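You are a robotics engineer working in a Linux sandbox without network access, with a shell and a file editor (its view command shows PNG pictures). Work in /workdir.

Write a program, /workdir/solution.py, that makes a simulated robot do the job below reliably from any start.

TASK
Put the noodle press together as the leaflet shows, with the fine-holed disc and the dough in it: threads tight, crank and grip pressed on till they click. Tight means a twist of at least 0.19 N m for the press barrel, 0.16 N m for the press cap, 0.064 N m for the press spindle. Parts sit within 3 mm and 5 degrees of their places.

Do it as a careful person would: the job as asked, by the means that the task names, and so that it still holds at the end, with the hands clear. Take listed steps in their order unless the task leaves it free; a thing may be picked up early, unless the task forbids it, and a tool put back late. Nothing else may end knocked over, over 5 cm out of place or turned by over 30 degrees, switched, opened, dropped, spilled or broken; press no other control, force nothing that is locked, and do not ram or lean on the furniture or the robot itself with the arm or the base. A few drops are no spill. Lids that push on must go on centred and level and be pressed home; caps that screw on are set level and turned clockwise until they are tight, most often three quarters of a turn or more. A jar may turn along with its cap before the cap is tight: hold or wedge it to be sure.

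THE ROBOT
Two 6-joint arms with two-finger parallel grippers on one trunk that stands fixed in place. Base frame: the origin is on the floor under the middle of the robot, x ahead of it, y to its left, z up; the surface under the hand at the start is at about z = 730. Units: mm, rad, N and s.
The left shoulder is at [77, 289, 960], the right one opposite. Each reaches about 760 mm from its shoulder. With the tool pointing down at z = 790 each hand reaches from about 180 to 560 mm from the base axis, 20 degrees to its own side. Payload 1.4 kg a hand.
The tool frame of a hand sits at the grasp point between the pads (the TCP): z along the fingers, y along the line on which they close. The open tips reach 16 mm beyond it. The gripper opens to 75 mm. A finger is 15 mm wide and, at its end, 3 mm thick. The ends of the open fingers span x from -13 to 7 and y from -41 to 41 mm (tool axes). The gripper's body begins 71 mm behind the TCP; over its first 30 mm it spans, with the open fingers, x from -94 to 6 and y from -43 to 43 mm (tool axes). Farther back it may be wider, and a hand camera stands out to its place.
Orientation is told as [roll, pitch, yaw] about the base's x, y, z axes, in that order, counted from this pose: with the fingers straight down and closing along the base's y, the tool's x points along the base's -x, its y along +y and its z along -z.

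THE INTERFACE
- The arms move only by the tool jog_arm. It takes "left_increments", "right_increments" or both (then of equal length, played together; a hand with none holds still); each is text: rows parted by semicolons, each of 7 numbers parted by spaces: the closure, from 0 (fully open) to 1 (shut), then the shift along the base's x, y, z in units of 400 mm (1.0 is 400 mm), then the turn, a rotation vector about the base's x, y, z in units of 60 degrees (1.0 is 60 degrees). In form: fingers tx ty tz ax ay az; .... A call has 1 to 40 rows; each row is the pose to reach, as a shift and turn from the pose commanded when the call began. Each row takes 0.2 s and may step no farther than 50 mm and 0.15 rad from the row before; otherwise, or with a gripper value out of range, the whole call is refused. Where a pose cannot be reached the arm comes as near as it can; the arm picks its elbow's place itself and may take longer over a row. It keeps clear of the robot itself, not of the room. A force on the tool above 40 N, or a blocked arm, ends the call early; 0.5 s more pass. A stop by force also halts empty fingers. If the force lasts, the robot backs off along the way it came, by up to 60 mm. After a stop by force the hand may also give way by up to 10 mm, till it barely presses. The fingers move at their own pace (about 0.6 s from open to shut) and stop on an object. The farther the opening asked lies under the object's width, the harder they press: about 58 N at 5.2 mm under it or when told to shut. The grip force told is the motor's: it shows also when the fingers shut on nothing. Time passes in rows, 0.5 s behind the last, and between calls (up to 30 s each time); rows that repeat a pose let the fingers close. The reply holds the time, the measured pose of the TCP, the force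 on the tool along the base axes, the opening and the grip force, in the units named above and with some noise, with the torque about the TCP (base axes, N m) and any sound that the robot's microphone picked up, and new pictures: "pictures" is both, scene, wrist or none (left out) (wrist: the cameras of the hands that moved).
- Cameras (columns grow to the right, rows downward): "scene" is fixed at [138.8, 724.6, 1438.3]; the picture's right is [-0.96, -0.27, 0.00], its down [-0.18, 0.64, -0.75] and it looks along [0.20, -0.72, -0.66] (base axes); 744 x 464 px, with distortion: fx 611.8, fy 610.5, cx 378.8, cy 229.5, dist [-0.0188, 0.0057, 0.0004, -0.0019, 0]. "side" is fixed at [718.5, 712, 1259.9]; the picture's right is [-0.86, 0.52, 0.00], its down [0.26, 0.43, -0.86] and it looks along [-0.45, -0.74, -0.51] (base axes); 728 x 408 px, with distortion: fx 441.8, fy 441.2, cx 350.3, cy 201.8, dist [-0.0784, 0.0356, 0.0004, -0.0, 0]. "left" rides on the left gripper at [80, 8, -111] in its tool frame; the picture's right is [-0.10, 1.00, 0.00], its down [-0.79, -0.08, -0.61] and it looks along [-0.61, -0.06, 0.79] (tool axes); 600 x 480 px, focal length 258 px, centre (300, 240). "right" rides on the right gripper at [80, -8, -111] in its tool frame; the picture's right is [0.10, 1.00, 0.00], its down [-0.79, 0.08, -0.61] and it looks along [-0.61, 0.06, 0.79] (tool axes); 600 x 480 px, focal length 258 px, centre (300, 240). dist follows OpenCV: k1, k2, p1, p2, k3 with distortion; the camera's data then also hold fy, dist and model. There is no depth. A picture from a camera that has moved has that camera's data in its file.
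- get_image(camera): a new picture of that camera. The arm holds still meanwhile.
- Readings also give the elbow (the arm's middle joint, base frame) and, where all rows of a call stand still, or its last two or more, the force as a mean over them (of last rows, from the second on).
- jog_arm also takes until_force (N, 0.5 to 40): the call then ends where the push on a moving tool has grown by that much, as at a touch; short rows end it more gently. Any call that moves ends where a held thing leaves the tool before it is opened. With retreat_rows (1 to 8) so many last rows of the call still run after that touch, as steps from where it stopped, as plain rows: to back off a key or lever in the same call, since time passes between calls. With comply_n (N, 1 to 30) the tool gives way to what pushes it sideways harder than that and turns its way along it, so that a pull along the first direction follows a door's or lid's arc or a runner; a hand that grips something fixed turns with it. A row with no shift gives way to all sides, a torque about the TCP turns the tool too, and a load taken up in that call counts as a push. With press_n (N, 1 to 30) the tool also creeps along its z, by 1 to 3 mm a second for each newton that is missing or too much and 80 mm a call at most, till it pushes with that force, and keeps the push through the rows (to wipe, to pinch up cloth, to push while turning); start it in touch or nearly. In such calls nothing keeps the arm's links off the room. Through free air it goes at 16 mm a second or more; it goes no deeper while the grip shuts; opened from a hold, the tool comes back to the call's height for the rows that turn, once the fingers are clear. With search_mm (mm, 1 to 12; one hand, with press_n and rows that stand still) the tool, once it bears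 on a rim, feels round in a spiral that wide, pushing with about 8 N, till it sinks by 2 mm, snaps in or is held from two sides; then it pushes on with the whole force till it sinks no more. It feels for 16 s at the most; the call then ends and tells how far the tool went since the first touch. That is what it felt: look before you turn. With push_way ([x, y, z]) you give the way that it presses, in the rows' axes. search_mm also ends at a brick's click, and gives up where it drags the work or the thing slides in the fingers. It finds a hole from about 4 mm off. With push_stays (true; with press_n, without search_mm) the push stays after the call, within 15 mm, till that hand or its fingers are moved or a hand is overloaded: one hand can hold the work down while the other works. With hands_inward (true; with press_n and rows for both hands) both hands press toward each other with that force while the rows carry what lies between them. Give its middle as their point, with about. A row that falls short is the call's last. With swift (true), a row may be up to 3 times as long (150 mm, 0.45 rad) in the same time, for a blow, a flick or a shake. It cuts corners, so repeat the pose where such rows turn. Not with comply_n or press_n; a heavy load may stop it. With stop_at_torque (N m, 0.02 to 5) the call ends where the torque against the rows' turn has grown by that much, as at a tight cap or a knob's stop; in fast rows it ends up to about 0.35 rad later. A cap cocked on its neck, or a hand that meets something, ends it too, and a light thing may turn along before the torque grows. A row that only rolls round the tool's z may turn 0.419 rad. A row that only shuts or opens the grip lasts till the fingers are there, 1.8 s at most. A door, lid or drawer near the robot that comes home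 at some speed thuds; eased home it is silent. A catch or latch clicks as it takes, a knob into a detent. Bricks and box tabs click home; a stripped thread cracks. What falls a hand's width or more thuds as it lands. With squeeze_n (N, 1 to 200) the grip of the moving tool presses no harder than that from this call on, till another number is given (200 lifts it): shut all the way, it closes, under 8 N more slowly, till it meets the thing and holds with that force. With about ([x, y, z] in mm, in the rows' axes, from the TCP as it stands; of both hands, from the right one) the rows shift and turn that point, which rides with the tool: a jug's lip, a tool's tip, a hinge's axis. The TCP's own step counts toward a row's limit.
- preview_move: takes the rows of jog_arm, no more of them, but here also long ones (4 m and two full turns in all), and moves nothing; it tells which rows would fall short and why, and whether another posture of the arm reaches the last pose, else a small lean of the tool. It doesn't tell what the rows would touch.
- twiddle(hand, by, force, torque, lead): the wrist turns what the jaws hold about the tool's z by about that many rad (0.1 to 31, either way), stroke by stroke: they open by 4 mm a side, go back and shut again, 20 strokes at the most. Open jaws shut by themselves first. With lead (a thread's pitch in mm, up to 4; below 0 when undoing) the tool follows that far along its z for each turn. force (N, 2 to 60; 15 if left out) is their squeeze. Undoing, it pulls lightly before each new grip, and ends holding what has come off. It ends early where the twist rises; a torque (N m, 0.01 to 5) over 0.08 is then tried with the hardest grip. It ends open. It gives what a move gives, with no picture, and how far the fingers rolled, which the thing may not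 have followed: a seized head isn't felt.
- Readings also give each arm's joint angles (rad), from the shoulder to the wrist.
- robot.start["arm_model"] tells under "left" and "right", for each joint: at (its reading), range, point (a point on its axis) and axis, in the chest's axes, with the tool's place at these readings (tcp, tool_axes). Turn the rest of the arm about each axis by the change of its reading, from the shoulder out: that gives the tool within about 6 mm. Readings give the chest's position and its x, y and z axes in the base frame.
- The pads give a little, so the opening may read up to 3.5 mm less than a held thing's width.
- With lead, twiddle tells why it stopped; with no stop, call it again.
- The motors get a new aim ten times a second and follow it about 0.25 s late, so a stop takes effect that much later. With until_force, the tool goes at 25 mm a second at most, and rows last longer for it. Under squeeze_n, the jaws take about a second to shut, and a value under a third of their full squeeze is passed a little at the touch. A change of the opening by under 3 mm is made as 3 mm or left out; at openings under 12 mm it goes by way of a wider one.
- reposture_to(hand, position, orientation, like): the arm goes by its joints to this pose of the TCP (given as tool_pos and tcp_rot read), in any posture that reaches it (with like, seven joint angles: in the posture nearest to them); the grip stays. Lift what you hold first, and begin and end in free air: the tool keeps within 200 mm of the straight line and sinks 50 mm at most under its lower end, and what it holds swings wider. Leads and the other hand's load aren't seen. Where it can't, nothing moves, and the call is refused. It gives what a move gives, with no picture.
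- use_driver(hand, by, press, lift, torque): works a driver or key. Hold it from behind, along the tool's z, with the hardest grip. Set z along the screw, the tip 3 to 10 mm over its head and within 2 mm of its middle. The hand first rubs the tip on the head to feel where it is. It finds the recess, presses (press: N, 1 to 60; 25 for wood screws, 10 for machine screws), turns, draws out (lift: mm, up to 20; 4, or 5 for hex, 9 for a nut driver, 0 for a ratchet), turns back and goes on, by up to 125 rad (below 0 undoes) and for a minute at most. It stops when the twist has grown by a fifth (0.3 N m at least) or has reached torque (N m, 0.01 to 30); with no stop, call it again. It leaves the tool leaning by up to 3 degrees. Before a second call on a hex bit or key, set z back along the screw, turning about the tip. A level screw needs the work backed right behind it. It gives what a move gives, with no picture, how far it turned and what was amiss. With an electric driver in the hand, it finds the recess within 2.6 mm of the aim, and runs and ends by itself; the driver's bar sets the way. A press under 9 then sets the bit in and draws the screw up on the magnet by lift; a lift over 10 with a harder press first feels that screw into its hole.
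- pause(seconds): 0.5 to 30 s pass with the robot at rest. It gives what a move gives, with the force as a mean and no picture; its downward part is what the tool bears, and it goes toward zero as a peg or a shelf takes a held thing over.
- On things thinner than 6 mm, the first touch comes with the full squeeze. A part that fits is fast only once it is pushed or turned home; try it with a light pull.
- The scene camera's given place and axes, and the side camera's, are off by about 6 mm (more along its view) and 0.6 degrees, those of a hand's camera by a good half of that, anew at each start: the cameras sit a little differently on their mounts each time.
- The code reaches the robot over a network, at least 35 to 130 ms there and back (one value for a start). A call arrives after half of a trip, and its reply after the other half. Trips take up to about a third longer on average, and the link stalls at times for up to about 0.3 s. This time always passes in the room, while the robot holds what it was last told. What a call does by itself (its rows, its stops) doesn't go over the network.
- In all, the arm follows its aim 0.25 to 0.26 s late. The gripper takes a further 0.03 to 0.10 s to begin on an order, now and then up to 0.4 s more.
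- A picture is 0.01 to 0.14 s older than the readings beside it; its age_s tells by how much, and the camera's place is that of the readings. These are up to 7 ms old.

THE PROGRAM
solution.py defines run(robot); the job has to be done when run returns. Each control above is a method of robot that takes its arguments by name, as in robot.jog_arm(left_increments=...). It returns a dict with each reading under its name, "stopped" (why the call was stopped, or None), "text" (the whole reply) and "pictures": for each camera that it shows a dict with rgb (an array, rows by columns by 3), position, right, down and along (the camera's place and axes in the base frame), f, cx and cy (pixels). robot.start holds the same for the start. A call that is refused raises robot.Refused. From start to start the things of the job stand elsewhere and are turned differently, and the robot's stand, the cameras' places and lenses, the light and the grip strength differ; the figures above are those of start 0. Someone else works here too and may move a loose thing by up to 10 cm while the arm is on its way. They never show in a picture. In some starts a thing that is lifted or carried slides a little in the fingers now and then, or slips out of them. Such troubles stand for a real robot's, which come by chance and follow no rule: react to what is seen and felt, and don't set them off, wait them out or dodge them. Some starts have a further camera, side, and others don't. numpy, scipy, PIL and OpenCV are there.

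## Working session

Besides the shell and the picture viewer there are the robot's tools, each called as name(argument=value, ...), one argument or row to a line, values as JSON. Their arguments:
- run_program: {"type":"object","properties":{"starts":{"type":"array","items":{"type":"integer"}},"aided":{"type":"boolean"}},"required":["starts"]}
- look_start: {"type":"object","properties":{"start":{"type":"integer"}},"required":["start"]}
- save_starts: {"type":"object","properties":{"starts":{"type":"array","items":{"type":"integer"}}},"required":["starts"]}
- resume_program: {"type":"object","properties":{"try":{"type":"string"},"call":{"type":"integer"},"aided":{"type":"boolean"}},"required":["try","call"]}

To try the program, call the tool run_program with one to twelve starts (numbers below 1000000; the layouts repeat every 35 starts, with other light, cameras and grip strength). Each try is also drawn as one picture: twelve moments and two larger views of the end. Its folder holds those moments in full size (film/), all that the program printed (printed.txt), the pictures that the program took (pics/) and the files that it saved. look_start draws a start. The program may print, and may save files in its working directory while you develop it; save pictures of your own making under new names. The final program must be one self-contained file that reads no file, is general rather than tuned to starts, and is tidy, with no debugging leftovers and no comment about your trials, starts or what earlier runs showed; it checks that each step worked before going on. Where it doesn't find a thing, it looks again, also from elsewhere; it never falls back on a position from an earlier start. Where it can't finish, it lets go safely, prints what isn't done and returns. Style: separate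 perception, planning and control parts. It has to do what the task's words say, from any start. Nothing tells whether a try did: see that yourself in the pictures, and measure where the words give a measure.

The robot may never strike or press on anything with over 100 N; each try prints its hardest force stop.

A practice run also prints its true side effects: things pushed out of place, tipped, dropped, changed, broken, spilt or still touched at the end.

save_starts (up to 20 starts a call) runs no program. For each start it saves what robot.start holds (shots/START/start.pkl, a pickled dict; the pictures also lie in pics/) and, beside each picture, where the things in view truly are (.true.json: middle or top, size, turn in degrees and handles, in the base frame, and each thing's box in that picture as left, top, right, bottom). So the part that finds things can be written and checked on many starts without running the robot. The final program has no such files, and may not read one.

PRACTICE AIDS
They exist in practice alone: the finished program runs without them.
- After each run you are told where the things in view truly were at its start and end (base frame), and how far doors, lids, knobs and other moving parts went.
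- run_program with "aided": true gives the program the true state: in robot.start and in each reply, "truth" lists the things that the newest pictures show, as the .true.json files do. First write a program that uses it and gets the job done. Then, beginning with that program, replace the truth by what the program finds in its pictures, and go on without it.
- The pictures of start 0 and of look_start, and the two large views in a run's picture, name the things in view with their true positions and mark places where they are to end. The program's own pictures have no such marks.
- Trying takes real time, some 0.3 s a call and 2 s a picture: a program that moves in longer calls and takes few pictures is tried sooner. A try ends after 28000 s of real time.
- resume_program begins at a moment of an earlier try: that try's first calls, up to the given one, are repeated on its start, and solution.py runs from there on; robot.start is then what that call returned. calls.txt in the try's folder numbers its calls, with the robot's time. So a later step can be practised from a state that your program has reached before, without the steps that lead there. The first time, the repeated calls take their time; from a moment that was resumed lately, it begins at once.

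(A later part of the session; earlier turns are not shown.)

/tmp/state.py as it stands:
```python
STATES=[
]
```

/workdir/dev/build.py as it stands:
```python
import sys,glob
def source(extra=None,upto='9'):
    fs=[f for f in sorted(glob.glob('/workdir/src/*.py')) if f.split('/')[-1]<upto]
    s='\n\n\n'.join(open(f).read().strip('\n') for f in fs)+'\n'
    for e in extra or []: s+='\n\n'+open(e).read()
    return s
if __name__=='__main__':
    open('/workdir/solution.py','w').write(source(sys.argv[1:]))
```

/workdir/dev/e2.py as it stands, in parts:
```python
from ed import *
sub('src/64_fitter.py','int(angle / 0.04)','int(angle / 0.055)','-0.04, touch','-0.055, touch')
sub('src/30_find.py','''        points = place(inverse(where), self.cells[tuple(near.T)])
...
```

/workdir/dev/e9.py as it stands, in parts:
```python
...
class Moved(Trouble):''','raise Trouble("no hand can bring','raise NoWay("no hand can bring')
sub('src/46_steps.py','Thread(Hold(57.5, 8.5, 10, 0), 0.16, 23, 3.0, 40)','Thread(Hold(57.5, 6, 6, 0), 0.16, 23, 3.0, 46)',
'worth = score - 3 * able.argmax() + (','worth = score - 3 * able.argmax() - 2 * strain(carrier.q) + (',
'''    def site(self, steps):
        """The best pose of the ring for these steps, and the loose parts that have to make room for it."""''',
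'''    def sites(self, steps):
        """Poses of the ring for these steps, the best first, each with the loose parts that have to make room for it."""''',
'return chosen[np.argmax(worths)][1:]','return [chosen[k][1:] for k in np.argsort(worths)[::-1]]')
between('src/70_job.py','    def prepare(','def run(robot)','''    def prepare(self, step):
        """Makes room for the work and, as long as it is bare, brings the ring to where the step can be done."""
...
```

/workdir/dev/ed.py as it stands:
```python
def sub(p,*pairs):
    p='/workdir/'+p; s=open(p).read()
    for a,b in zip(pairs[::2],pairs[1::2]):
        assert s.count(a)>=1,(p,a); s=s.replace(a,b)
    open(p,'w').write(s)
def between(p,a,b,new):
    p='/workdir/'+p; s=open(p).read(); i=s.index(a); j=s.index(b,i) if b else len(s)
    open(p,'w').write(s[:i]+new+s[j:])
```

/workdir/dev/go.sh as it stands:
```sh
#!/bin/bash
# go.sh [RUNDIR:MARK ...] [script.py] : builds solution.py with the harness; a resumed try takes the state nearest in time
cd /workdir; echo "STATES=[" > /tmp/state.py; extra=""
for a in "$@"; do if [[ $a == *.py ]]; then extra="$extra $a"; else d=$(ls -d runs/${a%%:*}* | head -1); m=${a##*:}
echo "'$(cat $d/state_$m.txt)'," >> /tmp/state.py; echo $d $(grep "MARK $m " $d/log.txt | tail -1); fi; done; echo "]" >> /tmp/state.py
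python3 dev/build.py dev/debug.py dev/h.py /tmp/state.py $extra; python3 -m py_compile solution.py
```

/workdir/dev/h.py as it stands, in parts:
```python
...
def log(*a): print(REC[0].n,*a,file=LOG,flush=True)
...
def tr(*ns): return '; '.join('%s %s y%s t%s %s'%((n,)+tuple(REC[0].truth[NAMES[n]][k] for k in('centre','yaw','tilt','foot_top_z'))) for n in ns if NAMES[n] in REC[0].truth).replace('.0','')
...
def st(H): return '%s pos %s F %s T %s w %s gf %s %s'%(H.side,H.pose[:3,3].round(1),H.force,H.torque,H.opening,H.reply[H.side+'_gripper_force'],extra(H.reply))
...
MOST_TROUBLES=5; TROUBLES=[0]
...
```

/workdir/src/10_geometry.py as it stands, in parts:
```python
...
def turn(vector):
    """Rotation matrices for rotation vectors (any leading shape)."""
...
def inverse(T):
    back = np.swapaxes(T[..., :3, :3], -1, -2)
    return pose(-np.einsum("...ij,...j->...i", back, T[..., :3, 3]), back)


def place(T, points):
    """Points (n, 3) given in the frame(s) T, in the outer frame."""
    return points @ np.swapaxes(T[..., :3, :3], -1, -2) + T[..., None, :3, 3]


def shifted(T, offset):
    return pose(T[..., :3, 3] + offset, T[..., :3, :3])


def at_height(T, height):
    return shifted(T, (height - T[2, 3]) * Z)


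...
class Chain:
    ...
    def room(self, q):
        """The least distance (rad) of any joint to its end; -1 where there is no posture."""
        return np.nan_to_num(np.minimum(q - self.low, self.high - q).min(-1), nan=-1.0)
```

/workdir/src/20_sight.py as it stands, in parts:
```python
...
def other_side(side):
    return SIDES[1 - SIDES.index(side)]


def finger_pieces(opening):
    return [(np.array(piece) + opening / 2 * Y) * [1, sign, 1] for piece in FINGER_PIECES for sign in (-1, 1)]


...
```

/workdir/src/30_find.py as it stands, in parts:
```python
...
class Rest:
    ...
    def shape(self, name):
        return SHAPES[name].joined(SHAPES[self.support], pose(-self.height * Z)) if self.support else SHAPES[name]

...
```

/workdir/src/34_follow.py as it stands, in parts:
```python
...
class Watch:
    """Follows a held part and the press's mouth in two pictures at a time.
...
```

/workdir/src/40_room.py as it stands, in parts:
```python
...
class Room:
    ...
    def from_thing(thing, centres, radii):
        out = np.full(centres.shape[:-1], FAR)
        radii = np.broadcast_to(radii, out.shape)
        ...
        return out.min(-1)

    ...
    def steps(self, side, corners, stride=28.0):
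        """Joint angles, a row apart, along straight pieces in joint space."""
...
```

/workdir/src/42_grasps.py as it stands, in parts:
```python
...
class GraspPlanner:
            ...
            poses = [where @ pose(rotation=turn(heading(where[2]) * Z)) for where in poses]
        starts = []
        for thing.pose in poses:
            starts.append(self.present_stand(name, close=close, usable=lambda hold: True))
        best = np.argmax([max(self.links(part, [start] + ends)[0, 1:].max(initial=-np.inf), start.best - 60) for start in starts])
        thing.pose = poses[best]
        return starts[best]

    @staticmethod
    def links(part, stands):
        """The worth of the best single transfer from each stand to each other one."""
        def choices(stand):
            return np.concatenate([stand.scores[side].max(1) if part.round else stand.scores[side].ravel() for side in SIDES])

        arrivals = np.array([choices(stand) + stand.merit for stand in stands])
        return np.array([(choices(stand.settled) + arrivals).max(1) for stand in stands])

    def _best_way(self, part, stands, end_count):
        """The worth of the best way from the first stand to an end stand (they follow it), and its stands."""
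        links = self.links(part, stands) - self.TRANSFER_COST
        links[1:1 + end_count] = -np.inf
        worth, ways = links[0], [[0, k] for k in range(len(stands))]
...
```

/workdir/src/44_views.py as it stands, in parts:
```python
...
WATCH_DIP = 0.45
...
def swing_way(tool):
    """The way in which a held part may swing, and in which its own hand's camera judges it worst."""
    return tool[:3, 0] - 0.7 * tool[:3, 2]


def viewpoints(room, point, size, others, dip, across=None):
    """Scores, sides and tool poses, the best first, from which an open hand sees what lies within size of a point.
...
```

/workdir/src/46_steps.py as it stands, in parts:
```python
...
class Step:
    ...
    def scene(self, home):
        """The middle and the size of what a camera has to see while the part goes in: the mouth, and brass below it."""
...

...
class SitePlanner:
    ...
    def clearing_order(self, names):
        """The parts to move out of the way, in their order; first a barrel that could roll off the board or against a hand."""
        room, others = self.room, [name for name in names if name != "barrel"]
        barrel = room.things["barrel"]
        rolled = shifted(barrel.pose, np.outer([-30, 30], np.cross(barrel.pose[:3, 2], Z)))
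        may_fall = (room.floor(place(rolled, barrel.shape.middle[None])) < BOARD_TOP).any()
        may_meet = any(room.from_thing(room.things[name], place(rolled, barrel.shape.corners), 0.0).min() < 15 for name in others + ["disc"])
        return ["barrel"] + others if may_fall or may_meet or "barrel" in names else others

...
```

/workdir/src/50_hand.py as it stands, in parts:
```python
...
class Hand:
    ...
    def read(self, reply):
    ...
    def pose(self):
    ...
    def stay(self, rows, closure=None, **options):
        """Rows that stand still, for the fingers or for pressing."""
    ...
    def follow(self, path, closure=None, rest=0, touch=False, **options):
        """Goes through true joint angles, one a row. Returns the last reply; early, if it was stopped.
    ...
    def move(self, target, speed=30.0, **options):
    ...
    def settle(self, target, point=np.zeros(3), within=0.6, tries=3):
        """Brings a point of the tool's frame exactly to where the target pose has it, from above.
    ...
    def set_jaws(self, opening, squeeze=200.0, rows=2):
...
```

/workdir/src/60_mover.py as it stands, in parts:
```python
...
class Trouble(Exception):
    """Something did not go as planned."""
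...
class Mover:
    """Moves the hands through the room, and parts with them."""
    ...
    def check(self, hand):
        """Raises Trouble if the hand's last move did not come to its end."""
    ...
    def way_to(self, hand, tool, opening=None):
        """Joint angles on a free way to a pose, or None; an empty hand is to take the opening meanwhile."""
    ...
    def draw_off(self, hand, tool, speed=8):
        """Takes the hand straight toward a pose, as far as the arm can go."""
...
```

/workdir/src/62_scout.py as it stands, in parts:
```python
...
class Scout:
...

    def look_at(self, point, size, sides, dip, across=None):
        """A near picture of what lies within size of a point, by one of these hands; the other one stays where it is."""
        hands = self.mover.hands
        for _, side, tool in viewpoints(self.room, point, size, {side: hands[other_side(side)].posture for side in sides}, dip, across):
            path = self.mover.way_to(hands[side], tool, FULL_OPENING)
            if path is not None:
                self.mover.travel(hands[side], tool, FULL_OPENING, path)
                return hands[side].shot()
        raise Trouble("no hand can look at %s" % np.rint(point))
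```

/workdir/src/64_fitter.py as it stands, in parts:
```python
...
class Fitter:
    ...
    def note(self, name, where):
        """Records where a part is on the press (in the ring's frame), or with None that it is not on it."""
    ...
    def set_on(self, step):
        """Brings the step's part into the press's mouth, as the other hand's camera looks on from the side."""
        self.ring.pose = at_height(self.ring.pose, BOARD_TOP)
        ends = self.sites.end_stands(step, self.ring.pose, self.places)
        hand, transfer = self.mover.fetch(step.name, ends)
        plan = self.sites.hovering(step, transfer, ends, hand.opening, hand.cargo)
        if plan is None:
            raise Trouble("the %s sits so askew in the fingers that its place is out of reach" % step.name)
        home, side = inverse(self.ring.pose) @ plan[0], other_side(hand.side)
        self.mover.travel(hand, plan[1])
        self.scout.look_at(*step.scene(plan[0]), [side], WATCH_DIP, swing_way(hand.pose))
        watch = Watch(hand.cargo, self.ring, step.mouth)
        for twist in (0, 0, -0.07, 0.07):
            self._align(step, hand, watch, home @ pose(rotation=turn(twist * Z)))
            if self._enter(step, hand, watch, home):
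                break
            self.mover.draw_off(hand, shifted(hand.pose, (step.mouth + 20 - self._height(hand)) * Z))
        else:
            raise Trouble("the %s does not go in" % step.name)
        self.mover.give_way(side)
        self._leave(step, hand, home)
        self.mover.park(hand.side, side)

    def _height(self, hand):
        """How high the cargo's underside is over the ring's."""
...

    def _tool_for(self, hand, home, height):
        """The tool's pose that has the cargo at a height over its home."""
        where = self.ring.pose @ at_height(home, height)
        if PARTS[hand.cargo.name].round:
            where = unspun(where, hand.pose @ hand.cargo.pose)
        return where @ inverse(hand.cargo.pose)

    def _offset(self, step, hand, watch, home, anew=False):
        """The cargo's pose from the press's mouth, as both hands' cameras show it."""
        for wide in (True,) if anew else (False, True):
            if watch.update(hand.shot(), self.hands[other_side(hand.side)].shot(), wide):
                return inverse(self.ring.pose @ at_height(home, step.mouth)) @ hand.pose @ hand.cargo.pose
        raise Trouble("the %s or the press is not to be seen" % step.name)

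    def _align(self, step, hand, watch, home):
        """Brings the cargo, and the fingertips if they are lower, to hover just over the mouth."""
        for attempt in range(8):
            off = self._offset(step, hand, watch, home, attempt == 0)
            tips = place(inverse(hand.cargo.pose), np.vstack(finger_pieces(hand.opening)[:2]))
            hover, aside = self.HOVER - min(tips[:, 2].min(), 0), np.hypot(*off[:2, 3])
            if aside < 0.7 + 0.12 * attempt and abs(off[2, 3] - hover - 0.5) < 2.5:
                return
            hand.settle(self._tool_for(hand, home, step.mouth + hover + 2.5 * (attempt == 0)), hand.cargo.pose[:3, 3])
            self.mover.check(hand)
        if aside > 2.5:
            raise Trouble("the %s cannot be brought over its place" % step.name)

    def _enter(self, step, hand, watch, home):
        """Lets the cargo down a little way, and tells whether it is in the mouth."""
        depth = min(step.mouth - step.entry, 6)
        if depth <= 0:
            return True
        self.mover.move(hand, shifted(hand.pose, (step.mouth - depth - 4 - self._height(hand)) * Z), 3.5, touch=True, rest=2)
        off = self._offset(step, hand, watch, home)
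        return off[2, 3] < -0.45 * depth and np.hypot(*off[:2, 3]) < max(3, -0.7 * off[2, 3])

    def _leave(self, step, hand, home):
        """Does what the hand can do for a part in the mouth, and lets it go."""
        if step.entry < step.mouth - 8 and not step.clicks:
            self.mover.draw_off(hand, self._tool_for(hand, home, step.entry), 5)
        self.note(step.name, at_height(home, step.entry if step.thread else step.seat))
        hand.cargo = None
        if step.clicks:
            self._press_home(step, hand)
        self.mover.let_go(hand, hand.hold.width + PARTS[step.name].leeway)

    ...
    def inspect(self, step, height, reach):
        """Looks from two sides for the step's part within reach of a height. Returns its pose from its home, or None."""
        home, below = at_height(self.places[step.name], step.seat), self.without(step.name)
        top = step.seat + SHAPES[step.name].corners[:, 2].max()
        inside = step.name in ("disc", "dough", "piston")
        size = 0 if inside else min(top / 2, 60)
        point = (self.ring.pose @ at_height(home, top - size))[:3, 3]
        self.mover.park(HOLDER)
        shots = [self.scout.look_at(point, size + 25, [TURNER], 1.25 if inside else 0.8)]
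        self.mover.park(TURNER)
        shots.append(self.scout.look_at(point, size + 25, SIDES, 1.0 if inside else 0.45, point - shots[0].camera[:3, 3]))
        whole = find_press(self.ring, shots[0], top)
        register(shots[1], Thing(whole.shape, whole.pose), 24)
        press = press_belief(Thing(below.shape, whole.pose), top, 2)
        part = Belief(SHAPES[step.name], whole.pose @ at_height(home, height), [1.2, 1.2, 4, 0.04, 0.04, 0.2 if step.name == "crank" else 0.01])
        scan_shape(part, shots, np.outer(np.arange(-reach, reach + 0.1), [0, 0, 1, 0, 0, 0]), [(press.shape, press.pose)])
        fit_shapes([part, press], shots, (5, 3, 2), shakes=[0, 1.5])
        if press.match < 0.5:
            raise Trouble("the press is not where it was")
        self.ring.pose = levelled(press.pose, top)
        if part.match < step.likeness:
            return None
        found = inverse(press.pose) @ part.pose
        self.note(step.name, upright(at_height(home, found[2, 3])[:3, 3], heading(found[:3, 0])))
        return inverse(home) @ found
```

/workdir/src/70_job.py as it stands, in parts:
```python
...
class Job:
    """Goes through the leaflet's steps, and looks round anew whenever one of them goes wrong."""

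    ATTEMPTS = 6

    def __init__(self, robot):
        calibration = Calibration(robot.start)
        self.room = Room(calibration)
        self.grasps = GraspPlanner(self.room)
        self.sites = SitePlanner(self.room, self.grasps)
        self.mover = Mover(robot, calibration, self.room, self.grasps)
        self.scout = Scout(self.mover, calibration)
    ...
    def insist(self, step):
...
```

```bash
cd /workdir/dev; cat > /tmp/e.py <<'EOF'
from ed import *
sub('src/46_steps.py', '''        room, others = self.room, [name for name in names if name != "barrel"]
        barrel = room.things["barrel"]
''', '''        room, others = self.room, [name for name in names if name != "barrel"]
        barrel, near = room.things["barrel"], [room.things[name] for name in others + ["disc"] if name in room.things]
''', '''any(room.from_thing(room.things[name], place(rolled, barrel.shape.corners), 0.0).min() < 15 for name in others + ["disc"])''',
'''any(room.from_thing(thing, place(rolled, barrel.shape.corners), 0.0).min() < 15 for thing in near)''')
sub('src/64_fitter.py', '''        self.scout.look_at(*step.scene(plan[0]), [side], WATCH_DIP, swing_way(hand.pose))
        watch = Watch(hand.cargo, self.ring, step.mouth)
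        for twist in (0, 0, -0.07, 0.07):
            self._align(step, hand, watch, home @ pose(rotation=turn(twist * Z)))
            if self._enter(step, hand, watch, home):
                break
''', '''        watch = Watch(hand.cargo, self.ring, step.mouth)
        for attempt, twist in enumerate((0, 0, -0.07, 0.07)):
            self.scout.look_at(*step.scene(plan[0]), [side], WATCH_DIP, swing_way(hand.pose), attempt)
            if self._align(step, hand, watch, home @ pose(rotation=turn(twist * Z))) and self._enter(step, hand, watch, home):
                break
''', '''    def _tool_for(self''', '''    @staticmethod
    def _tips(hand):
        """How high the fingertips are over the cargo's underside."""
        return place(inverse(hand.cargo.pose), np.vstack(finger_pieces(hand.opening)[:2]))[:, 2].min()

    def _tool_for(self''',
'''"""The cargo's pose from the press's mouth, as both hands' cameras show it."""''', '''"""The cargo's pose from the press's mouth, as both hands' cameras show it; None if they do not."""''',
'''        raise Trouble("the %s or the press is not to be seen" % step.name)
''', '''        return None
''')
between('src/64_fitter.py', '    def _align(', '        self.note(step.name, at_height(home, step.entry if', '''    def _align(self, step, hand, watch, home):
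        """Brings the cargo, and the fingertips if they are lower, to hover just over the mouth; tells whether that worked."""
        for attempt in range(8):
            off = self._offset(step, hand, watch, home, attempt == 0)
            if off is None:
                return False
            hover, aside = self.HOVER - min(self._tips(hand), 0), np.hypot(*off[:2, 3])
            if aside < 0.7 + 0.12 * attempt and abs(off[2, 3] - hover - 0.5) < 2.5:
                break
            hand.settle(self._tool_for(hand, home, step.mouth + hover + 2.5 * (attempt == 0)), hand.cargo.pose[:3, 3])
            self.mover.check(hand)
        return aside < 3.5

    def _enter(self, step, hand, watch, home):
        """Lets the cargo down a little way, and tells whether it is in the mouth, or squarely on the thread."""
        depth = min(step.mouth - step.entry, 6)
        if depth <= 0:
            return True
        self.mover.move(hand, shifted(hand.pose, (step.mouth - depth - 4 - self._height(hand)) * Z), 3.5, touch=True, rest=2)
        off = self._offset(step, hand, watch, home)
        if off is None:
            return False
        aside, sunk = np.hypot(*off[:2, 3]), -off[2, 3]
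        return sunk > 0.45 * depth and aside < max(3, 0.7 * sunk) or step.thread is not None and sunk > -1 and aside < 1.2

    def _leave(self, step, hand, home):
        """Does what the hand can do for a part in the mouth, and lets it go; fingers that have no room in there stay outside."""
        if step.entry < step.mouth - 8 and not step.clicks:
            lowest = step.mouth + 6 - self._tips(hand) if hand.hold.width > 30 else step.entry
            self.mover.draw_off(hand, self._tool_for(hand, home, max(step.entry, lowest)), 5)
''')
sub('src/62_scout.py', '''dip, across=None):
        """A near picture of what lies within size of a point, by one of these hands; the other one stays where it is."""
        hands = self.mover.hands
        for _, side, tool in viewpoints(self.room, point, size, {side: hands[other_side(side)].posture for side in sides}, dip, across):
''', '''dip, across=None, tried=0):
        """A near picture of what lies within size of a point, by one of these hands; the other one stays where it is.

        So many of the best viewpoints as have been tried come last.
        """
        hands = self.mover.hands
        views = viewpoints(self.room, point, size, {side: hands[other_side(side)].posture for side in sides}, dip, across)
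        for _, side, tool in views[tried:] + views[:tried]:
''')
sub('src/70_job.py','ATTEMPTS = 6','ATTEMPTS = 8')
EOF
python3 /tmp/e.py; cat ed.py; cd ..; sed -n 20,100p src/64_fitter.py; grep -n "_offset" dev/h.py
```

```text
def sub(p,*pairs):
    p='/workdir/'+p; s=open(p).read()
    for a,b in zip(pairs[::2],pairs[1::2]):
        assert s.count(a)>=1,(p,a); s=s.replace(a,b)
    open(p,'w').write(s)
def between(p,a,b,new):
    p='/workdir/'+p; s=open(p).read(); i=s.index(a); j=s.index(b,i) if b else len(s)
    open(p,'w').write(s[:i]+new+s[j:])
        """Records where a part is on the press (in the ring's frame), or with None that it is not on it."""
        self.places = {other: at for other, at in {**self.places, name: where}.items() if at is not None}
        self.ring.shape = press_shape(self.places)

    def without(self, name):
        """The press without one of its parts."""
        return Thing(press_shape({other: where for other, where in self.places.items() if other != name}), self.ring.pose)

    # ---- setting on

    def set_on(self, step):
        """Brings the step's part into the press's mouth, as the other hand's camera looks on from the side."""
        self.ring.pose = at_height(self.ring.pose, BOARD_TOP)
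        ends = self.sites.end_stands(step, self.ring.pose, self.places)
        hand, transfer = self.mover.fetch(step.name, ends)
        plan = self.sites.hovering(step, transfer, ends, hand.opening, hand.cargo)
        if plan is None:
            raise Trouble("the %s sits so askew in the fingers that its place is out of reach" % step.name)
        home, side = inverse(self.ring.pose) @ plan[0], other_side(hand.side)
        self.mover.travel(hand, plan[1])
        self.scout.look_at(*step.scene(plan[0]), [side], WATCH_DIP, swing_way(hand.pose))
        watch = Watch(hand.cargo, self.ring, step.mouth)
        for twist in (0, 0, -0.07, 0.07):
            self._align(step, hand, watch, home @ pose(rotation=turn(twist * Z)))
            if self._enter(step, hand, watch, home):
                break
            self.mover.draw_off(hand, shifted(hand.pose, (step.mouth + 20 - self._height(hand)) * Z))
        else:
            raise Trouble("the %s does not go in" % step.name)
        self.mover.give_way(side)
        self._leave(step, hand, home)
        self.mover.park(hand.side, side)

    def _height(self, hand):
        """How high the cargo's underside is over the ring's."""
        return (inverse(self.ring.pose) @ hand.pose @ hand.cargo.pose)[2, 3]

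    def _tool_for(self, hand, home, height):
        """The tool's pose that has the cargo at a height over its home."""
        where = self.ring.pose @ at_height(home, height)
        if PARTS[hand.cargo.name].round:
            where = unspun(where, hand.pose @ hand.cargo.pose)
        return where @ inverse(hand.cargo.pose)

    def _offset(self, step, hand, watch, home, anew=False):
        """The cargo's pose from the press's mouth, as both hands' cameras show it."""
        for wide in (True,) if anew else (False, True):
            if watch.update(hand.shot(), self.hands[other_side(hand.side)].shot(), wide):
                return inverse(self.ring.pose @ at_height(home, step.mouth)) @ hand.pose @ hand.cargo.pose
        raise Trouble("the %s or the press is not to be seen" % step.name)

    def _align(self, step, hand, watch, home):
        """Brings the cargo, and the fingertips if they are lower, to hover just over the mouth."""
        for attempt in range(8):
            off = self._offset(step, hand, watch, home, attempt == 0)
            tips = place(inverse(hand.cargo.pose), np.vstack(finger_pieces(hand.opening)[:2]))
            hover, aside = self.HOVER - min(tips[:, 2].min(), 0), np.hypot(*off[:2, 3])
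            if aside < 0.7 + 0.12 * attempt and abs(off[2, 3] - hover - 0.5) < 2.5:
                return
            hand.settle(self._tool_for(hand, home, step.mouth + hover + 2.5 * (attempt == 0)), hand.cargo.pose[:3, 3])
            self.mover.check(hand)
        if aside > 2.5:
            raise Trouble("the %s cannot be brought over its place" % step.name)

    def _enter(self, step, hand, watch, home):
        """Lets the cargo down a little way, and tells whether it is in the mouth."""
        depth = min(step.mouth - step.entry, 6)
        if depth <= 0:
            return True
        self.mover.move(hand, shifted(hand.pose, (step.mouth - depth - 4 - self._height(hand)) * Z), 3.5, touch=True, rest=2)
        off = self._offset(step, hand, watch, home)
        return off[2, 3] < -0.45 * depth and np.hypot(*off[:2, 3]) < max(3, -0.7 * off[2, 3])

    def _leave(self, step, hand, home):
        """Does what the hand can do for a part in the mouth, and lets it go."""
        if step.entry < step.mouth - 8 and not step.clicks:
            self.mover.draw_off(hand, self._tool_for(hand, home, step.entry), 5)
        self.note(step.name, at_height(home, step.entry if step.thread else step.seat))
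        hand.cargo = None
        if step.clicks:
            self._press_home(step, hand)
47:hook(Fitter,'_offset',None,lambda s,o,step,h,*a,**k:log('  off',o[:3,3].round(1),np.degrees(turn_vector(o[:3,:3])).round(1),'F',h.force,tr(step.name,*{'disc':['ring'],'barrel':['ring'],'crank':['spindle'],'spindle':['cap'],'grip':['crank']}.get(step.name,['barrel']))))Traceback (most recent call last):
  File "/tmp/e.py", line 1, in <module>
    from ed import *
ModuleNotFoundError: No module named 'ed'
```

```bash
cd /workdir; for f in runs/042*/log.txt; do echo $f; grep -h "off \[" $f | grep dough | tail -1 | cut -c1-150; grep "plan dough" $f | tail -1; done; cat dev/debug.py | head -60
```

```text
runs/042_start350/log.txt
208   off [  1.2   1.  -12.5] [   0.7    0.2 -107. ] F [-1.   3.3 -1.4] dough [301, -195, 887] y149 t2 [845, 928]; barrel [301, -196, 804] y-111 t0 [7
183 plan dough [('left', 35, 70, 6, [294, -200, 851], 1)]
runs/042_start351/log.txt
277   off [  0.7   0.1 -12. ] [ -0.7  -0.1 123.3] F [ 0.  -0.5 -0.8] dough [243, -123, 886] y37 t1 [845, 928]; barrel [243, -125, 804] y158 t0 [749, 8
249 plan dough [('right', -20, 70, 6, [252, -120, 851], 1)]
runs/042_start355/log.txt
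240   off [-1.   0.  -9.7] [  -0.5    0.7 -119.2] F [ 0.   0.4 -0.5] dough [384, -174, 888] y175 t1 [847, 929]; barrel [383, -173, 804] y86 t0 [749, 8
213 plan dough [('right', 20, 70, 6, [369, -179, 851], 1)]
runs/042_start356/log.txt
253   off [-0.9  0.2 -9.2] [ -0.2   0.8 -89.9] F [-0.8  0.3 -0.4] dough [276, -217, 891] y-124 t1 [850, 932]; barrel [276, -217, 804] y-29 t0 [749, 85
226 plan dough [('right', 20, 70, 6, [285, -211, 851], 1)]
runs/042_start357/log.txt
271   off [ 0.4  0.5 -9.8] [  -0.1    0.4 -118.6] F [ 2.1 -3.9 -0.8] dough [330, -241, 889] y-122 t0 [848, 930]; barrel [331, -241, 804] y134 t0 [749,
235 plan dough [('left', 45, 70, 6, [337, -239, 851], 1)]
runs/042_start362/log.txt
270   off [-0.1  1.9 -9.7] [  0.1   0.3 -60.4] F [ 0.8 -0.4 -1. ] dough [342, -226, 890] y-165 t0 [849, 931]; barrel [344, -226, 804] y44 t0 [749, 859
243 plan dough [('right', 20, 70, 6, [344, -223, 851], 1)]
runs/042_start366/log.txt
43 plan dough [('left', 20, 70, 6, [465, 166, 742], 1)]
runs/042_start367/log.txt
232   off [ -0.4   1.6 -10. ] [ -0.1  -0.1 -74.3] F [ 1.8 -0.7 -0.4] dough [283, -126, 889] y-16 t1 [848, 931]; barrel [285, -126, 804] y19 t0 [749, 8
207 plan dough [('right', 20, 70, 6, [290, -131, 851], 1)]
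runs/042_start373/log.txt
278   off [ -0.1   1.5 -10.6] [  1.1  -0.  -14.5] F [-0.5  1.  -1. ] dough [326, -128, 888] y54 t179 [847, 930]; barrel [329, -128, 804] y31 t0 [749, 
246 plan dough [('left', -70, 70, 6, [325, -127, 851], 1)]
runs/042_start381/log.txt
255   off [ 0.4 -0.1 -9.7] [  1.1  -0.  177.2] F [ 0.3 -0.5  0.6] dough [297, -185, 889] y-107 t180 [848, 931]; barrel [299, -187, 804] y45 t0 [749, 8
233 plan dough [('right', -45, 70, 6, [297, -190, 851], 1)]
import pickle,time,os,base64,zlib
np.set_printoptions(precision=2,suppress=True,linewidth=200)
class Rec:
    """logs calls; texts go to texts.txt"""
    def __init__(s,robot):
        s.r=robot; s.start=robot.start; s.Refused=robot.Refused; s.n=0; s.log=[]; s.truth={}; s.f=open('texts.txt','w'); s.keep('start',{},s.start); s.pic=0
    def keep(s,name,kw,r):
        d={k:v for k,v in r.items() if k!='pictures'}; d['call']=name; d['kw']=kw; s.log.append(d)
        for t in r.get('truth') or []: s.truth[t['name']]=t
        s.f.write('--- %d %s %s\n%s\n'%(s.n,name,{k:(v if 'incr' not in k else '%d rows, last %s'%(v.count(';')+1,v.split(';')[-1])) for k,v in kw.items()},r.get('text'))); s.f.flush()
    def __getattr__(s,name):
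        def call(**kw):
            s.n+=1
            t0=time.time(); r=getattr(s.r,name)(**kw); s.f.write('wall %.1f\n'%(time.time()-t0)); s.keep(name,kw,r); return r
        return call
    def save(s): pickle.dump(s.log,open('log.pkl','wb'))
def crop(s,P,half=45,size=400,rot=True):
    c=s.project(np.array([P],float))[0]; h=half*s.focal/max(30,(np.array(P)-s.camera[:3,3])@s.camera[:3,2]); k=size/2/h
    M=np.array([[k,0,size/2-k*c[0]],[0,k,size/2-k*c[1]]])
    if rot: M=np.array([[-1,0,size],[0,-1,size]])@np.vstack([M,[0,0,1]])
    return cv2.warpAffine(s.rgb[:,:,::-1].copy(),M,(size,size),flags=cv2.INTER_CUBIC),M
def overlay(s,bs,cam=None,screens=(),size=400,half=None):
    cam=s.camera if cam is None else cam
    C=np.vstack([place(b.pose,b.shape.corners[b.shape.corners[:,0]<(70 if len(bs)>1 else 999)]) for b in bs]); P=(C.min(0)+C.max(0))/2
    im,M=crop(s,P,half or np.linalg.norm(C-P,axis=1).max()*1.1+8,size)
    for b in bs:
        t=EdgeTrace(b,s,cam,list(screens)+[(o.shape,o.pose) for o in bs if o is not b])
        for p,o in zip(t.pixels@M[:,:2].T+M[:,2],t.outline):
            cv2.circle(im,(int(p[0]*16),int(p[1]*16)),14,(0,255,0) if o else (255,0,255),-1,cv2.LINE_AA,4)
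    return im
def pack(s):
    d={k:v for k,v in s.__dict__.items() if k not in('tones','colours','slopes','free','frame','materials','own_masks')}; d['rgb']=cv2.imencode('.png',s.rgb)[1]; return d
def unpack(d):
    s=Shot.__new__(Shot); s.own_masks=None; s.__dict__.update(d); s.rgb=cv2.imdecode(d['rgb'],1); s.mask_hand(inverse(s.tool)@s.camera); return s
import io
def _named():
    d={('cls',k):v for k,v in globals().items() if isinstance(v,type) and v.__module__==Shape.__module__}
    d.update({('shape',k):v for k,v in SHAPES.items()}); d.update({('table',k,i):s.table for k,v in SHAPES.items() for i,s in enumerate(v.solids) if hasattr(s,'table')})
    d.update({('step',s.name):s for s in STEPS}); d.update({('rest',k,i):r for k,v in LOOKS.items() for i,r in enumerate(v[1])}); return d
def dumps(o):
    ids={id(v):k for k,v in _named().items()}; f=io.BytesIO()
    class P(pickle.Pickler):
        def persistent_id(s,x): return repr(ids[id(x)]) if id(x) in ids else 'robot' if isinstance(x,Rec) else 'none' if isinstance(x,type) and issubclass(x,Exception) else None
    P(f).dump(o); return zlib.compress(f.getvalue(),1)
def loads(b):
    d={repr(k):v for k,v in _named().items()}
    class U(pickle.Unpickler):
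        def persistent_load(s,k): return globals().get('REC',[None])[0] if k=='robot' else d.get(k)
    return U(io.BytesIO(zlib.decompress(b))).load()
```

```bash
cd /workdir/dev; sed -i 's/step.mouth + 6 - self._tips/step.mouth + 8 - self._tips/' /tmp/e.py; PYTHONPATH=. python3 /tmp/e.py; cd ..; python3 - <<'EOF'
import re
s=open('dev/h.py').read()
s=s.replace("lambda s,o,step,h,*a,**k:log('  off',o[:3,3]","lambda s,o,step,h,*a,**k:log('  off None') if o is None else log('  off',o[:3,3]")
open('dev/h.py','w').write(s)
EOF
grep -n "tips\|tried" src/64_fitter.py src/62_scout.py; ls runs/042_start351/ | grep state; sed -n 1,400p src/15_shapes.py | grep -n "SHAPES" -A45 | sed -n 1,75p
```

```text
src/64_fitter.py:57:    def _tips(hand):
src/64_fitter.py:58:        """How high the fingertips are over the cargo's underside."""
src/64_fitter.py:76:        """Brings the cargo, and the fingertips if they are lower, to hover just over the mouth; tells whether that worked."""
src/64_fitter.py:81:            hover, aside = self.HOVER - min(self._tips(hand), 0), np.hypot(*off[:2, 3])
src/64_fitter.py:103:            lowest = step.mouth + 8 - self._tips(hand) if hand.hold.width > 30 else step.entry
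src/64_fitter.py:156:        """Closes the fingertips just over the ring's rim, from several sides, to sweep in a disc that lies on it."""
src/62_scout.py:79:    def look_at(self, point, size, sides, dip, across=None, tried=0):
src/62_scout.py:82:        So many of the best viewpoints as have been tried come last.
src/62_scout.py:86:        for _, side, tool in views[tried:] + views[:tried]:
state_barrel.txt
state_barrel_in.txt
state_barrel_on.txt
state_barrel_over.txt
state_cap.txt
state_cap_in.txt
state_cap_on.txt
state_cap_over.txt
state_crank.txt
state_crank_in.txt
state_crank_over.txt
state_disc.txt
state_disc_in.txt
state_disc_over.txt
state_dough.txt
state_dough_in.txt
state_dough_over.txt
state_grip.txt
state_grip_in.txt
state_grip_over.txt
state_piston.txt
state_piston_in.txt
state_piston_over.txt
state_spindle.txt
state_spindle_in.txt
state_spindle_on.txt
state_spindle_over.txt
state_tighten.txt
191:SHAPES = {
192-    "ring": Shape(Lathe([(19, 0), (29.3, 0), (30.5, 1.3), (30.5, 19), (26.8, 19), (25.3, 16.5), (25.3, 5.5), (19, 5.5)]),
193-                  Block([29, -5.5, 5], [46, 5.5, 14]),
194-                  Lathe([(0, 46), (7.5, 46), (9.5, 60), (9.5, 121), (7, 131), (0, 131)], pose([0, 0, 9.5]) @ ALONG_X)),
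195-    "disc": Shape(Lathe([(0, 0), (24.5, 0), (24.5, 2.3), (0, 2.3)])),
196-    "barrel": Shape(Lathe([(22, 0), (25, 0), (25, 110), (23.7, 110), (22, 107)])),
197-    "dough": Shape(Lathe([(0, 0), (18.3, 0), (20.5, 2.5), (20.5, 79.5), (18.3, 82), (0, 82)])),
198-    "piston": Shape(Lathe([(0, 0), (20, 0), (21.3, 1.5), (21.3, 11.5), (8, 11.5), (8, 24), (0, 24)])),
199-    "cap": Shape(Lathe([(25.5, 0), (28.6, 0), (28.6, 12), (27, 15), (11.8, 15), (11.8, 30), (7.2, 30), (5.6, 27), (5.6, 11), (25.5, 11)])),
200-    "spindle": Shape(Lathe([(0, 0), (5, 0), (5, 97), (10.6, 97), (10.6, 109), (0, 109)]),
201-                     Block([-4.5, -4.5, 109], [4.5, 4.5, 117]), Block([-3.4, -3.4, 118.6], [3.4, 3.4, 119]), steel=True),
202-    "post": Shape(Lathe([(0, 0), (12.5, 0), (12.5, 10), (0, 10)])),
203-    "bar": Shape(Block([-13, -3.5, 0], [55, 3.5, 8])),
204-    "block": Shape(Block([-16, -16, 0], [16, 16, 35])),
205-    "crank": Shape(Block([-9.5, -9.5, 0], [9.5, 9.5, 10.5]), Block([9, -5.8, 0], [59.5, 5.8, 6]),
206-                   Lathe([(0, 6), (4, 6), (4, 25), (2.7, 28), (0, 28)], pose([53, 0, 0])),
207-                   holes=[Block([-4.9, -4.9, -0.01], [4.9, 4.9, 10.51])], steel=True),
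208-    "grip": Shape(Lathe([(4.5, 0), (8, 0), (10.3, 3), (10.3, 21.5), (11.2, 29), (6.8, 35), (0, 35), (0, 23), (4.5, 23)])),
209-}
210:SHAPES["press"] = SHAPES["ring"].joined(SHAPES["barrel"], pose(7.3 * Z))
```

```bash
cd /workdir; cat > dev/drop.py <<'EOF'
# deliberate drops, to practise recovery: DROPS lists names, one of which is dropped once
_travel=Mover.travel; DROPPED=[]
def _dropping(s,hand,tool,opening=None,path=None):
    rng=np.random.default_rng(int(abs(REC[0].start['left_tool_pos'][0]*1000+REC[0].start['right_tool_pos'][1]*10)))
    name=DROPS[rng.integers(len(DROPS))]
    if hand.cargo and hand.cargo.name==name and not DROPPED:
        DROPPED.append(name); path=s.way_to(hand,tool,opening); k=int(rng.uniform(0.05,1)*len(path))+1
        hand.follow(path[:k]); log('DROP',name,st(hand)); hand.set_jaws(min(hand.opening+6,75)); hand.stay(3); hand.set_jaws(0,20); s.check(hand)
    return _travel(s,hand,tool,opening,path)
Mover.travel=_dropping
EOF
cat > dev/x_disc.py <<'EOF'
DROPS=['disc']; MOST_TROUBLES=4
def _carry(s):
    s.insist(s.steps[0]); log('DONE',tr('disc','ring'))
Job.carry_on=_carry
EOF
dev/go.sh dev/drop.py dev/x_disc.py
```

```text
(no output)
```

run_program(
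  starts=[0,1,4,6,7,19],
  aided=true,
)

```text
start 0: the program ran to its end; ended at 258 s after 130 calls; force stops 0; side effects: none; picture: runs/043_start0/film.png
truly, at the start (base frame, mm): fine-holed disc middle [279.0, 185.0, 753.0], turned -90.0 degrees; dough roll middle [495.0, 226.0, 783.0], turned -161.0 degrees; press piston middle [384.0, 268.0, 754.0], turned 86.0 degrees; press barrel middle [290.0, 0.0, 767.0], turned 54.0 degrees; press cap middle [209.0, -92.0, 757.0], turned 25.0 degrees; press spindle middle [459.0, -360.0, 801.0], turned -90.0 degrees; press crank middle [349.0, -365.0, 764.0], turned -90.0 degrees; wooden crank grip middle [472.0, -31.0, 753.0], turned 129.0 degrees; star disc middle [279.0, 100.0, 753.0], turned -90.0 degrees; blue parts board middle [369.0, -70.0, 753.0], turned -90.0 degrees; press ring middle [409.0, -40.0, 751.0], turned -90.0 degrees; ribbon disc middle [279.0, 270.0, 753.0], turned -90.0 degrees; noodle press leaflet middle [701.0, 155.0, 863.0], turned -88.0 degrees
truly, at the end (base frame, mm): fine-holed disc middle [409.0, -90.0, 747.0], turned 129.0 degrees; dough roll middle [495.0, 226.0, 783.0], turned -161.0 degrees; press piston middle [384.0, 268.0, 754.0], turned 86.0 degrees; press barrel middle [280.0, -92.0, 767.0], turned 176.0 degrees; press cap middle [209.0, -92.0, 757.0], turned 25.0 degrees; press spindle middle [459.0, -360.0, 801.0], turned -90.0 degrees; press crank middle [349.0, -365.0, 764.0], turned -90.0 degrees; wooden crank grip middle [472.0, -31.0, 753.0], turned 129.0 degrees; press ring middle [409.0, -40.0, 751.0], turned -90.0 degrees; blue parts board middle [369.0, -70.0, 753.0], turned -90.0 degrees; star disc middle [279.0, 100.0,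 753.0], turned -90.0 degrees; ribbon disc middle [279.0, 270.0, 753.0], turned -90.0 degrees; noodle press leaflet middle [701.0, 155.0, 863.0], turned -88.0 degrees
Trouble with the disc: the right hand was stopped (the disc slipped out).
The noodle press is put together.

start 1: the program ran to its end; ended at 307 s after 168 calls; force stops 0; side effects: none; picture: runs/043_start1/film.png
truly, at the start (base frame, mm): fine-holed disc middle [279.0, 235.0, 753.0], turned -90.0 degrees; dough roll middle [197.0, 95.0, 783.0], turned -145.0 degrees; press piston middle [399.0, 243.0, 754.0], turned -41.0 degrees; press barrel middle [515.0, -24.0, 767.0], turned 135.0 degrees; press cap middle [284.0, -328.0, 757.0], turned 1.0 degrees; press spindle middle [459.0, -310.0, 801.0], turned -90.0 degrees; press crank middle [349.0, -315.0, 764.0], turned -90.0 degrees; wooden crank grip middle [302.0, -206.0, 753.0], turned 166.0 degrees; star disc middle [279.0, 150.0, 753.0], turned -90.0 degrees; press ring middle [409.0, 10.0, 751.0], turned -90.0 degrees; blue parts board middle [369.0, -20.0, 753.0], turned -90.0 degrees; ribbon disc middle [279.0, 320.0, 753.0], turned -90.0 degrees; noodle press leaflet middle [707.0, 141.0, 863.0], turned -80.0 degrees
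truly, at the end (base frame, mm): fine-holed disc middle [226.0, -93.0, 747.0], turned -126.0 degrees; dough roll middle [197.0, 95.0, 783.0], turned -145.0 degrees; press piston middle [399.0, 243.0, 754.0], turned -41.0 degrees; press barrel middle [492.0, -31.0, 767.0], turned -164.0 degrees; press cap middle [284.0, -328.0, 757.0], turned 1.0 degrees; press spindle middle [459.0, -310.0, 801.0], turned -90.0 degrees; press crank middle [349.0, -315.0, 764.0], turned -90.0 degrees; wooden crank grip middle [302.0, -206.0, 753.0], turned 166.0 degrees; press ring middle [250.0, -49.0, 751.0], turned -118.0 degrees; blue parts board middle [369.0, -20.0, 753.0], turned -90.0 degrees; star disc middle [279.0, 150.0, 753.0], turned -90.0 degrees; ribbon disc middle [279.0, 320.0, 753.0], turned -90.0 degrees
Trouble with the disc: the left hand was stopped (the disc slipped out).
The noodle press is put together.

start 4: the program ran to its end; ended at 308 s after 152 calls; force stops 0; side effects: none; picture: runs/043_start4/film.png
truly, at the start (base frame, mm): fine-holed disc middle [329.0, 185.0, 753.0], turned -90.0 degrees; dough roll middle [419.0, 231.0, 783.0], turned -126.0 degrees; press piston middle [592.0, 169.0, 754.0], turned -70.0 degrees; press barrel middle [264.0, -178.0, 767.0], turned 66.0 degrees; press cap middle [273.0, -16.0, 757.0], turned -48.0 degrees; press spindle middle [509.0, -360.0, 801.0], turned -90.0 degrees; press crank middle [399.0, -365.0, 764.0], turned -90.0 degrees; wooden crank grip middle [354.0, -446.0, 753.0], turned -133.0 degrees; star disc middle [329.0, 100.0, 753.0], turned -90.0 degrees; ribbon disc middle [329.0, 270.0, 753.0], turned -90.0 degrees; blue parts board middle [419.0, -70.0, 753.0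], turned -90.0 degrees; press ring middle [459.0, -40.0, 751.0], turned -90.0 degrees
truly, at the end (base frame, mm): fine-holed disc middle [306.0, -195.0, 747.0], turned 96.0 degrees; dough roll middle [419.0, 231.0, 783.0], turned -126.0 degrees; press piston middle [592.0, 169.0, 754.0], turned -70.0 degrees; press barrel middle [487.0, -461.0, 797.0], turned 148.0 degrees; press cap middle [273.0, -16.0, 757.0], turned -48.0 degrees; press spindle middle [509.0, -360.0, 801.0], turned -90.0 degrees; press crank middle [399.0, -365.0, 764.0], turned -90.0 degrees; wooden crank grip middle [354.0, -446.0, 753.0], turned -133.0 degrees; press ring middle [318.0, -147.0, 751.0], turned -103.0 degrees; blue parts board middle [419.0, -70.0, 753.0], turned -90.0 degrees; ribbon disc middle [329.0, 270.0, 753.0], turned -90.0 degrees; star disc middle [329.0, 100.0, 753.0], turned -90.0 degrees
Trouble with the disc: the right hand was stopped (the disc slipped out).
The noodle press is put together.

start 6: the program ran to its end; ended at 705 s after 348 calls; force stops 0; side effects: none; picture: runs/043_start6/film.png
truly, at the start (base frame, mm): fine-holed disc middle [329.0, 285.0, 753.0], turned -90.0 degrees; dough roll middle [355.0, 107.0, 783.0], turned -84.0 degrees; press piston middle [563.0, 45.0, 754.0], turned -104.0 degrees; press barrel middle [337.0, -326.0, 767.0], turned 58.0 degrees; press cap middle [301.0, -26.0, 757.0], turned 152.0 degrees; press spindle middle [509.0, -260.0, 801.0], turned -90.0 degrees; press crank middle [399.0, -265.0, 764.0], turned -90.0 degrees; wooden crank grip middle [355.0, -190.0, 753.0], turned 57.0 degrees; star disc middle [329.0, 200.0, 753.0], turned -90.0 degrees; press ring middle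 [459.0, 60.0, 751.0], turned -90.0 degrees; blue parts board middle [419.0, 30.0, 753.0], turned -90.0 degrees; ribbon disc middle [329.0, 370.0, 753.0], turned -90.0 degrees
truly, at the end (base frame, mm): fine-holed disc middle [439.0, 57.0, 743.0], turned -57.0 degrees; dough roll middle [355.0, 107.0, 783.0], turned -84.0 degrees; press piston middle [563.0, 45.0, 754.0], turned -104.0 degrees; press barrel middle [323.0, -316.0, 767.0], turned 145.0 degrees; press cap middle [455.0, 300.0, 757.0], turned -161.0 degrees; press spindle middle [509.0, -260.0, 801.0], turned -90.0 degrees; press crank middle [399.0, -265.0, 764.0], turned -89.0 degrees; wooden crank grip middle [355.0, -190.0, 753.0], turned 57.0 degrees; blue parts board middle [419.0, 30.0, 753.0], turned -90.0 degrees; star disc middle [329.0, 200.0, 753.0], turned -90.0 degrees; press ring middle [273.0, -75.0, 751.0], turned -82.0 degrees; ribbon disc middle [329.0, 370.0, 753.0], turned -90.0 degrees; noodle press leaflet middle [759.0, 248.0, 863.0], turned -100.0 degrees
Trouble with the disc: the left hand was stopped (the disc slipped out).
Trouble with the disc: the disc does not sit in its place.
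Trouble with the disc: the disc does not sit in its place.
Trouble with the disc: the jaws closed to 0 mm on the disc.
Trouble with the disc: the disc is not where it was.

start 7: the program ran to its end; ended at 681 s after 358 calls; force stops 0; side effects: none; picture: runs/043_start7/film.png
truly, at the start (base frame, mm): fine-holed disc middle [379.0, 185.0, 753.0], turned -90.0 degrees; dough roll middle [614.0, 143.0, 783.0], turned -81.0 degrees; press piston middle [484.0, 119.0, 754.0], turned -19.0 degrees; press barrel middle [608.0, -181.0, 767.0], turned -168.0 degrees; press cap middle [382.0, -74.0, 757.0], turned -48.0 degrees; press spindle middle [559.0, -360.0, 801.0], turned -90.0 degrees; press crank middle [449.0, -365.0, 764.0], turned -90.0 degrees; wooden crank grip middle [504.0, -437.0, 753.0], turned 147.0 degrees; star disc middle [379.0, 100.0, 753.0], turned -90.0 degrees; ribbon disc middle [379.0, 270.0, 753.0], turned -90.0 degrees; blue parts board middle [469.0, -70.0, 753.0], turned -90.0 degrees; press ring middle [509.0, -40.0, 751.0], turned -90.0 degrees
truly, at the end (base frame, mm): fine-holed disc middle [479.0, -41.0, 743.0], turned -126.0 degrees; dough roll middle [614.0, 143.0, 783.0], turned -81.0 degrees; press piston middle [484.0, 119.0, 754.0], turned -19.0 degrees; press barrel middle [606.0, -177.0, 767.0], turned 111.0 degrees; press cap middle [382.0, -74.0, 757.0], turned -48.0 degrees; press spindle middle [559.0, -360.0, 801.0], turned -90.0 degrees; press crank middle [449.0, -365.0, 764.0], turned -90.0 degrees; wooden crank grip middle [504.0, -437.0, 753.0], turned 147.0 degrees; press ring middle [517.0, -40.0, 751.0], turned -75.0 degrees; blue parts board middle [469.0, -70.0, 753.0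], turned -90.0 degrees; star disc middle [379.0, 100.0, 753.0], turned -90.0 degrees; noodle press leaflet middle [786.0, 163.0, 863.0], turned -93.0 degrees; ribbon disc middle [379.0, 270.0, 753.0], turned -90.0 degrees; catch bowl middle [549.0, -85.0, 409.0], turned -90.0 degrees; yellow grating drum middle [534.0, 66.0, 429.0], turned 91.0 degrees; green grating drum middle [629.0, 66.0, 429.0], turned 92.0 degrees
Trouble with the disc: the right hand was stopped (the disc slipped out).
Trouble with the disc: the disc does not sit in its place.
Trouble with the disc: the disc is not where it was.
Trouble with the disc: the disc does not sit in its place.
Trouble with the disc: the disc does not sit in its place.

start 19: the program ran to its end; ended at 456 s after 214 calls; force stops 0; side effects: none; picture: runs/043_start19/film.png
truly, at the start (base frame, mm): fine-holed disc middle [329.0, 235.0, 753.0], turned -90.0 degrees; dough roll middle [380.0, -69.0, 783.0], turned -10.0 degrees; press piston middle [484.0, 313.0, 754.0], turned -61.0 degrees; press barrel middle [495.0, -220.0, 767.0], turned 74.0 degrees; press cap middle [366.0, 2.0, 757.0], turned -89.0 degrees; press spindle middle [509.0, -310.0, 801.0], turned -90.0 degrees; press crank middle [399.0, -315.0, 764.0], turned -90.0 degrees; wooden crank grip middle [562.0, -389.0, 753.0], turned -106.0 degrees; star disc middle [329.0, 150.0, 753.0], turned -90.0 degrees; ribbon disc middle [329.0, 320.0, 753.0], turned -90.0 degrees; press ring middle [459.0, 10.0, 751.0], turned -90.0 degrees; blue parts board middle [419.0, -20.0, 753.0], turned -90.0 degrees
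truly, at the end (base frame, mm): fine-holed disc middle [319.0, 25.0, 754.0], turned -111.0 degrees; dough roll middle [380.0, -69.0, 783.0], turned -10.0 degrees; press piston middle [484.0, 313.0, 754.0], turned -61.0 degrees; press barrel middle [479.0, -203.0, 767.0], turned 135.0 degrees; press cap middle [366.0, 2.0, 757.0], turned -89.0 degrees; press spindle middle [509.0, -310.0, 801.0], turned -90.0 degrees; press crank middle [399.0, -315.0, 764.0], turned -90.0 degrees; wooden crank grip middle [562.0, -389.0, 753.0], turned -107.0 degrees; press ring middle [290.0, -12.0, 751.0], turned -104.0 degrees; blue parts board middle [419.0, -20.0, 753.0], turned -90.0 degrees; star disc middle [329.0, 150.0, 753.0], turned -90.0 degrees; ribbon disc middle [329.0, 320.0, 753.0], turned -90.0 degrees
Trouble with the disc: the left hand was stopped (the disc slipped out).
Trouble with the disc: the disc is not where it was.
Trouble with the disc: the disc is not where it was.
The noodle press is put together.
```

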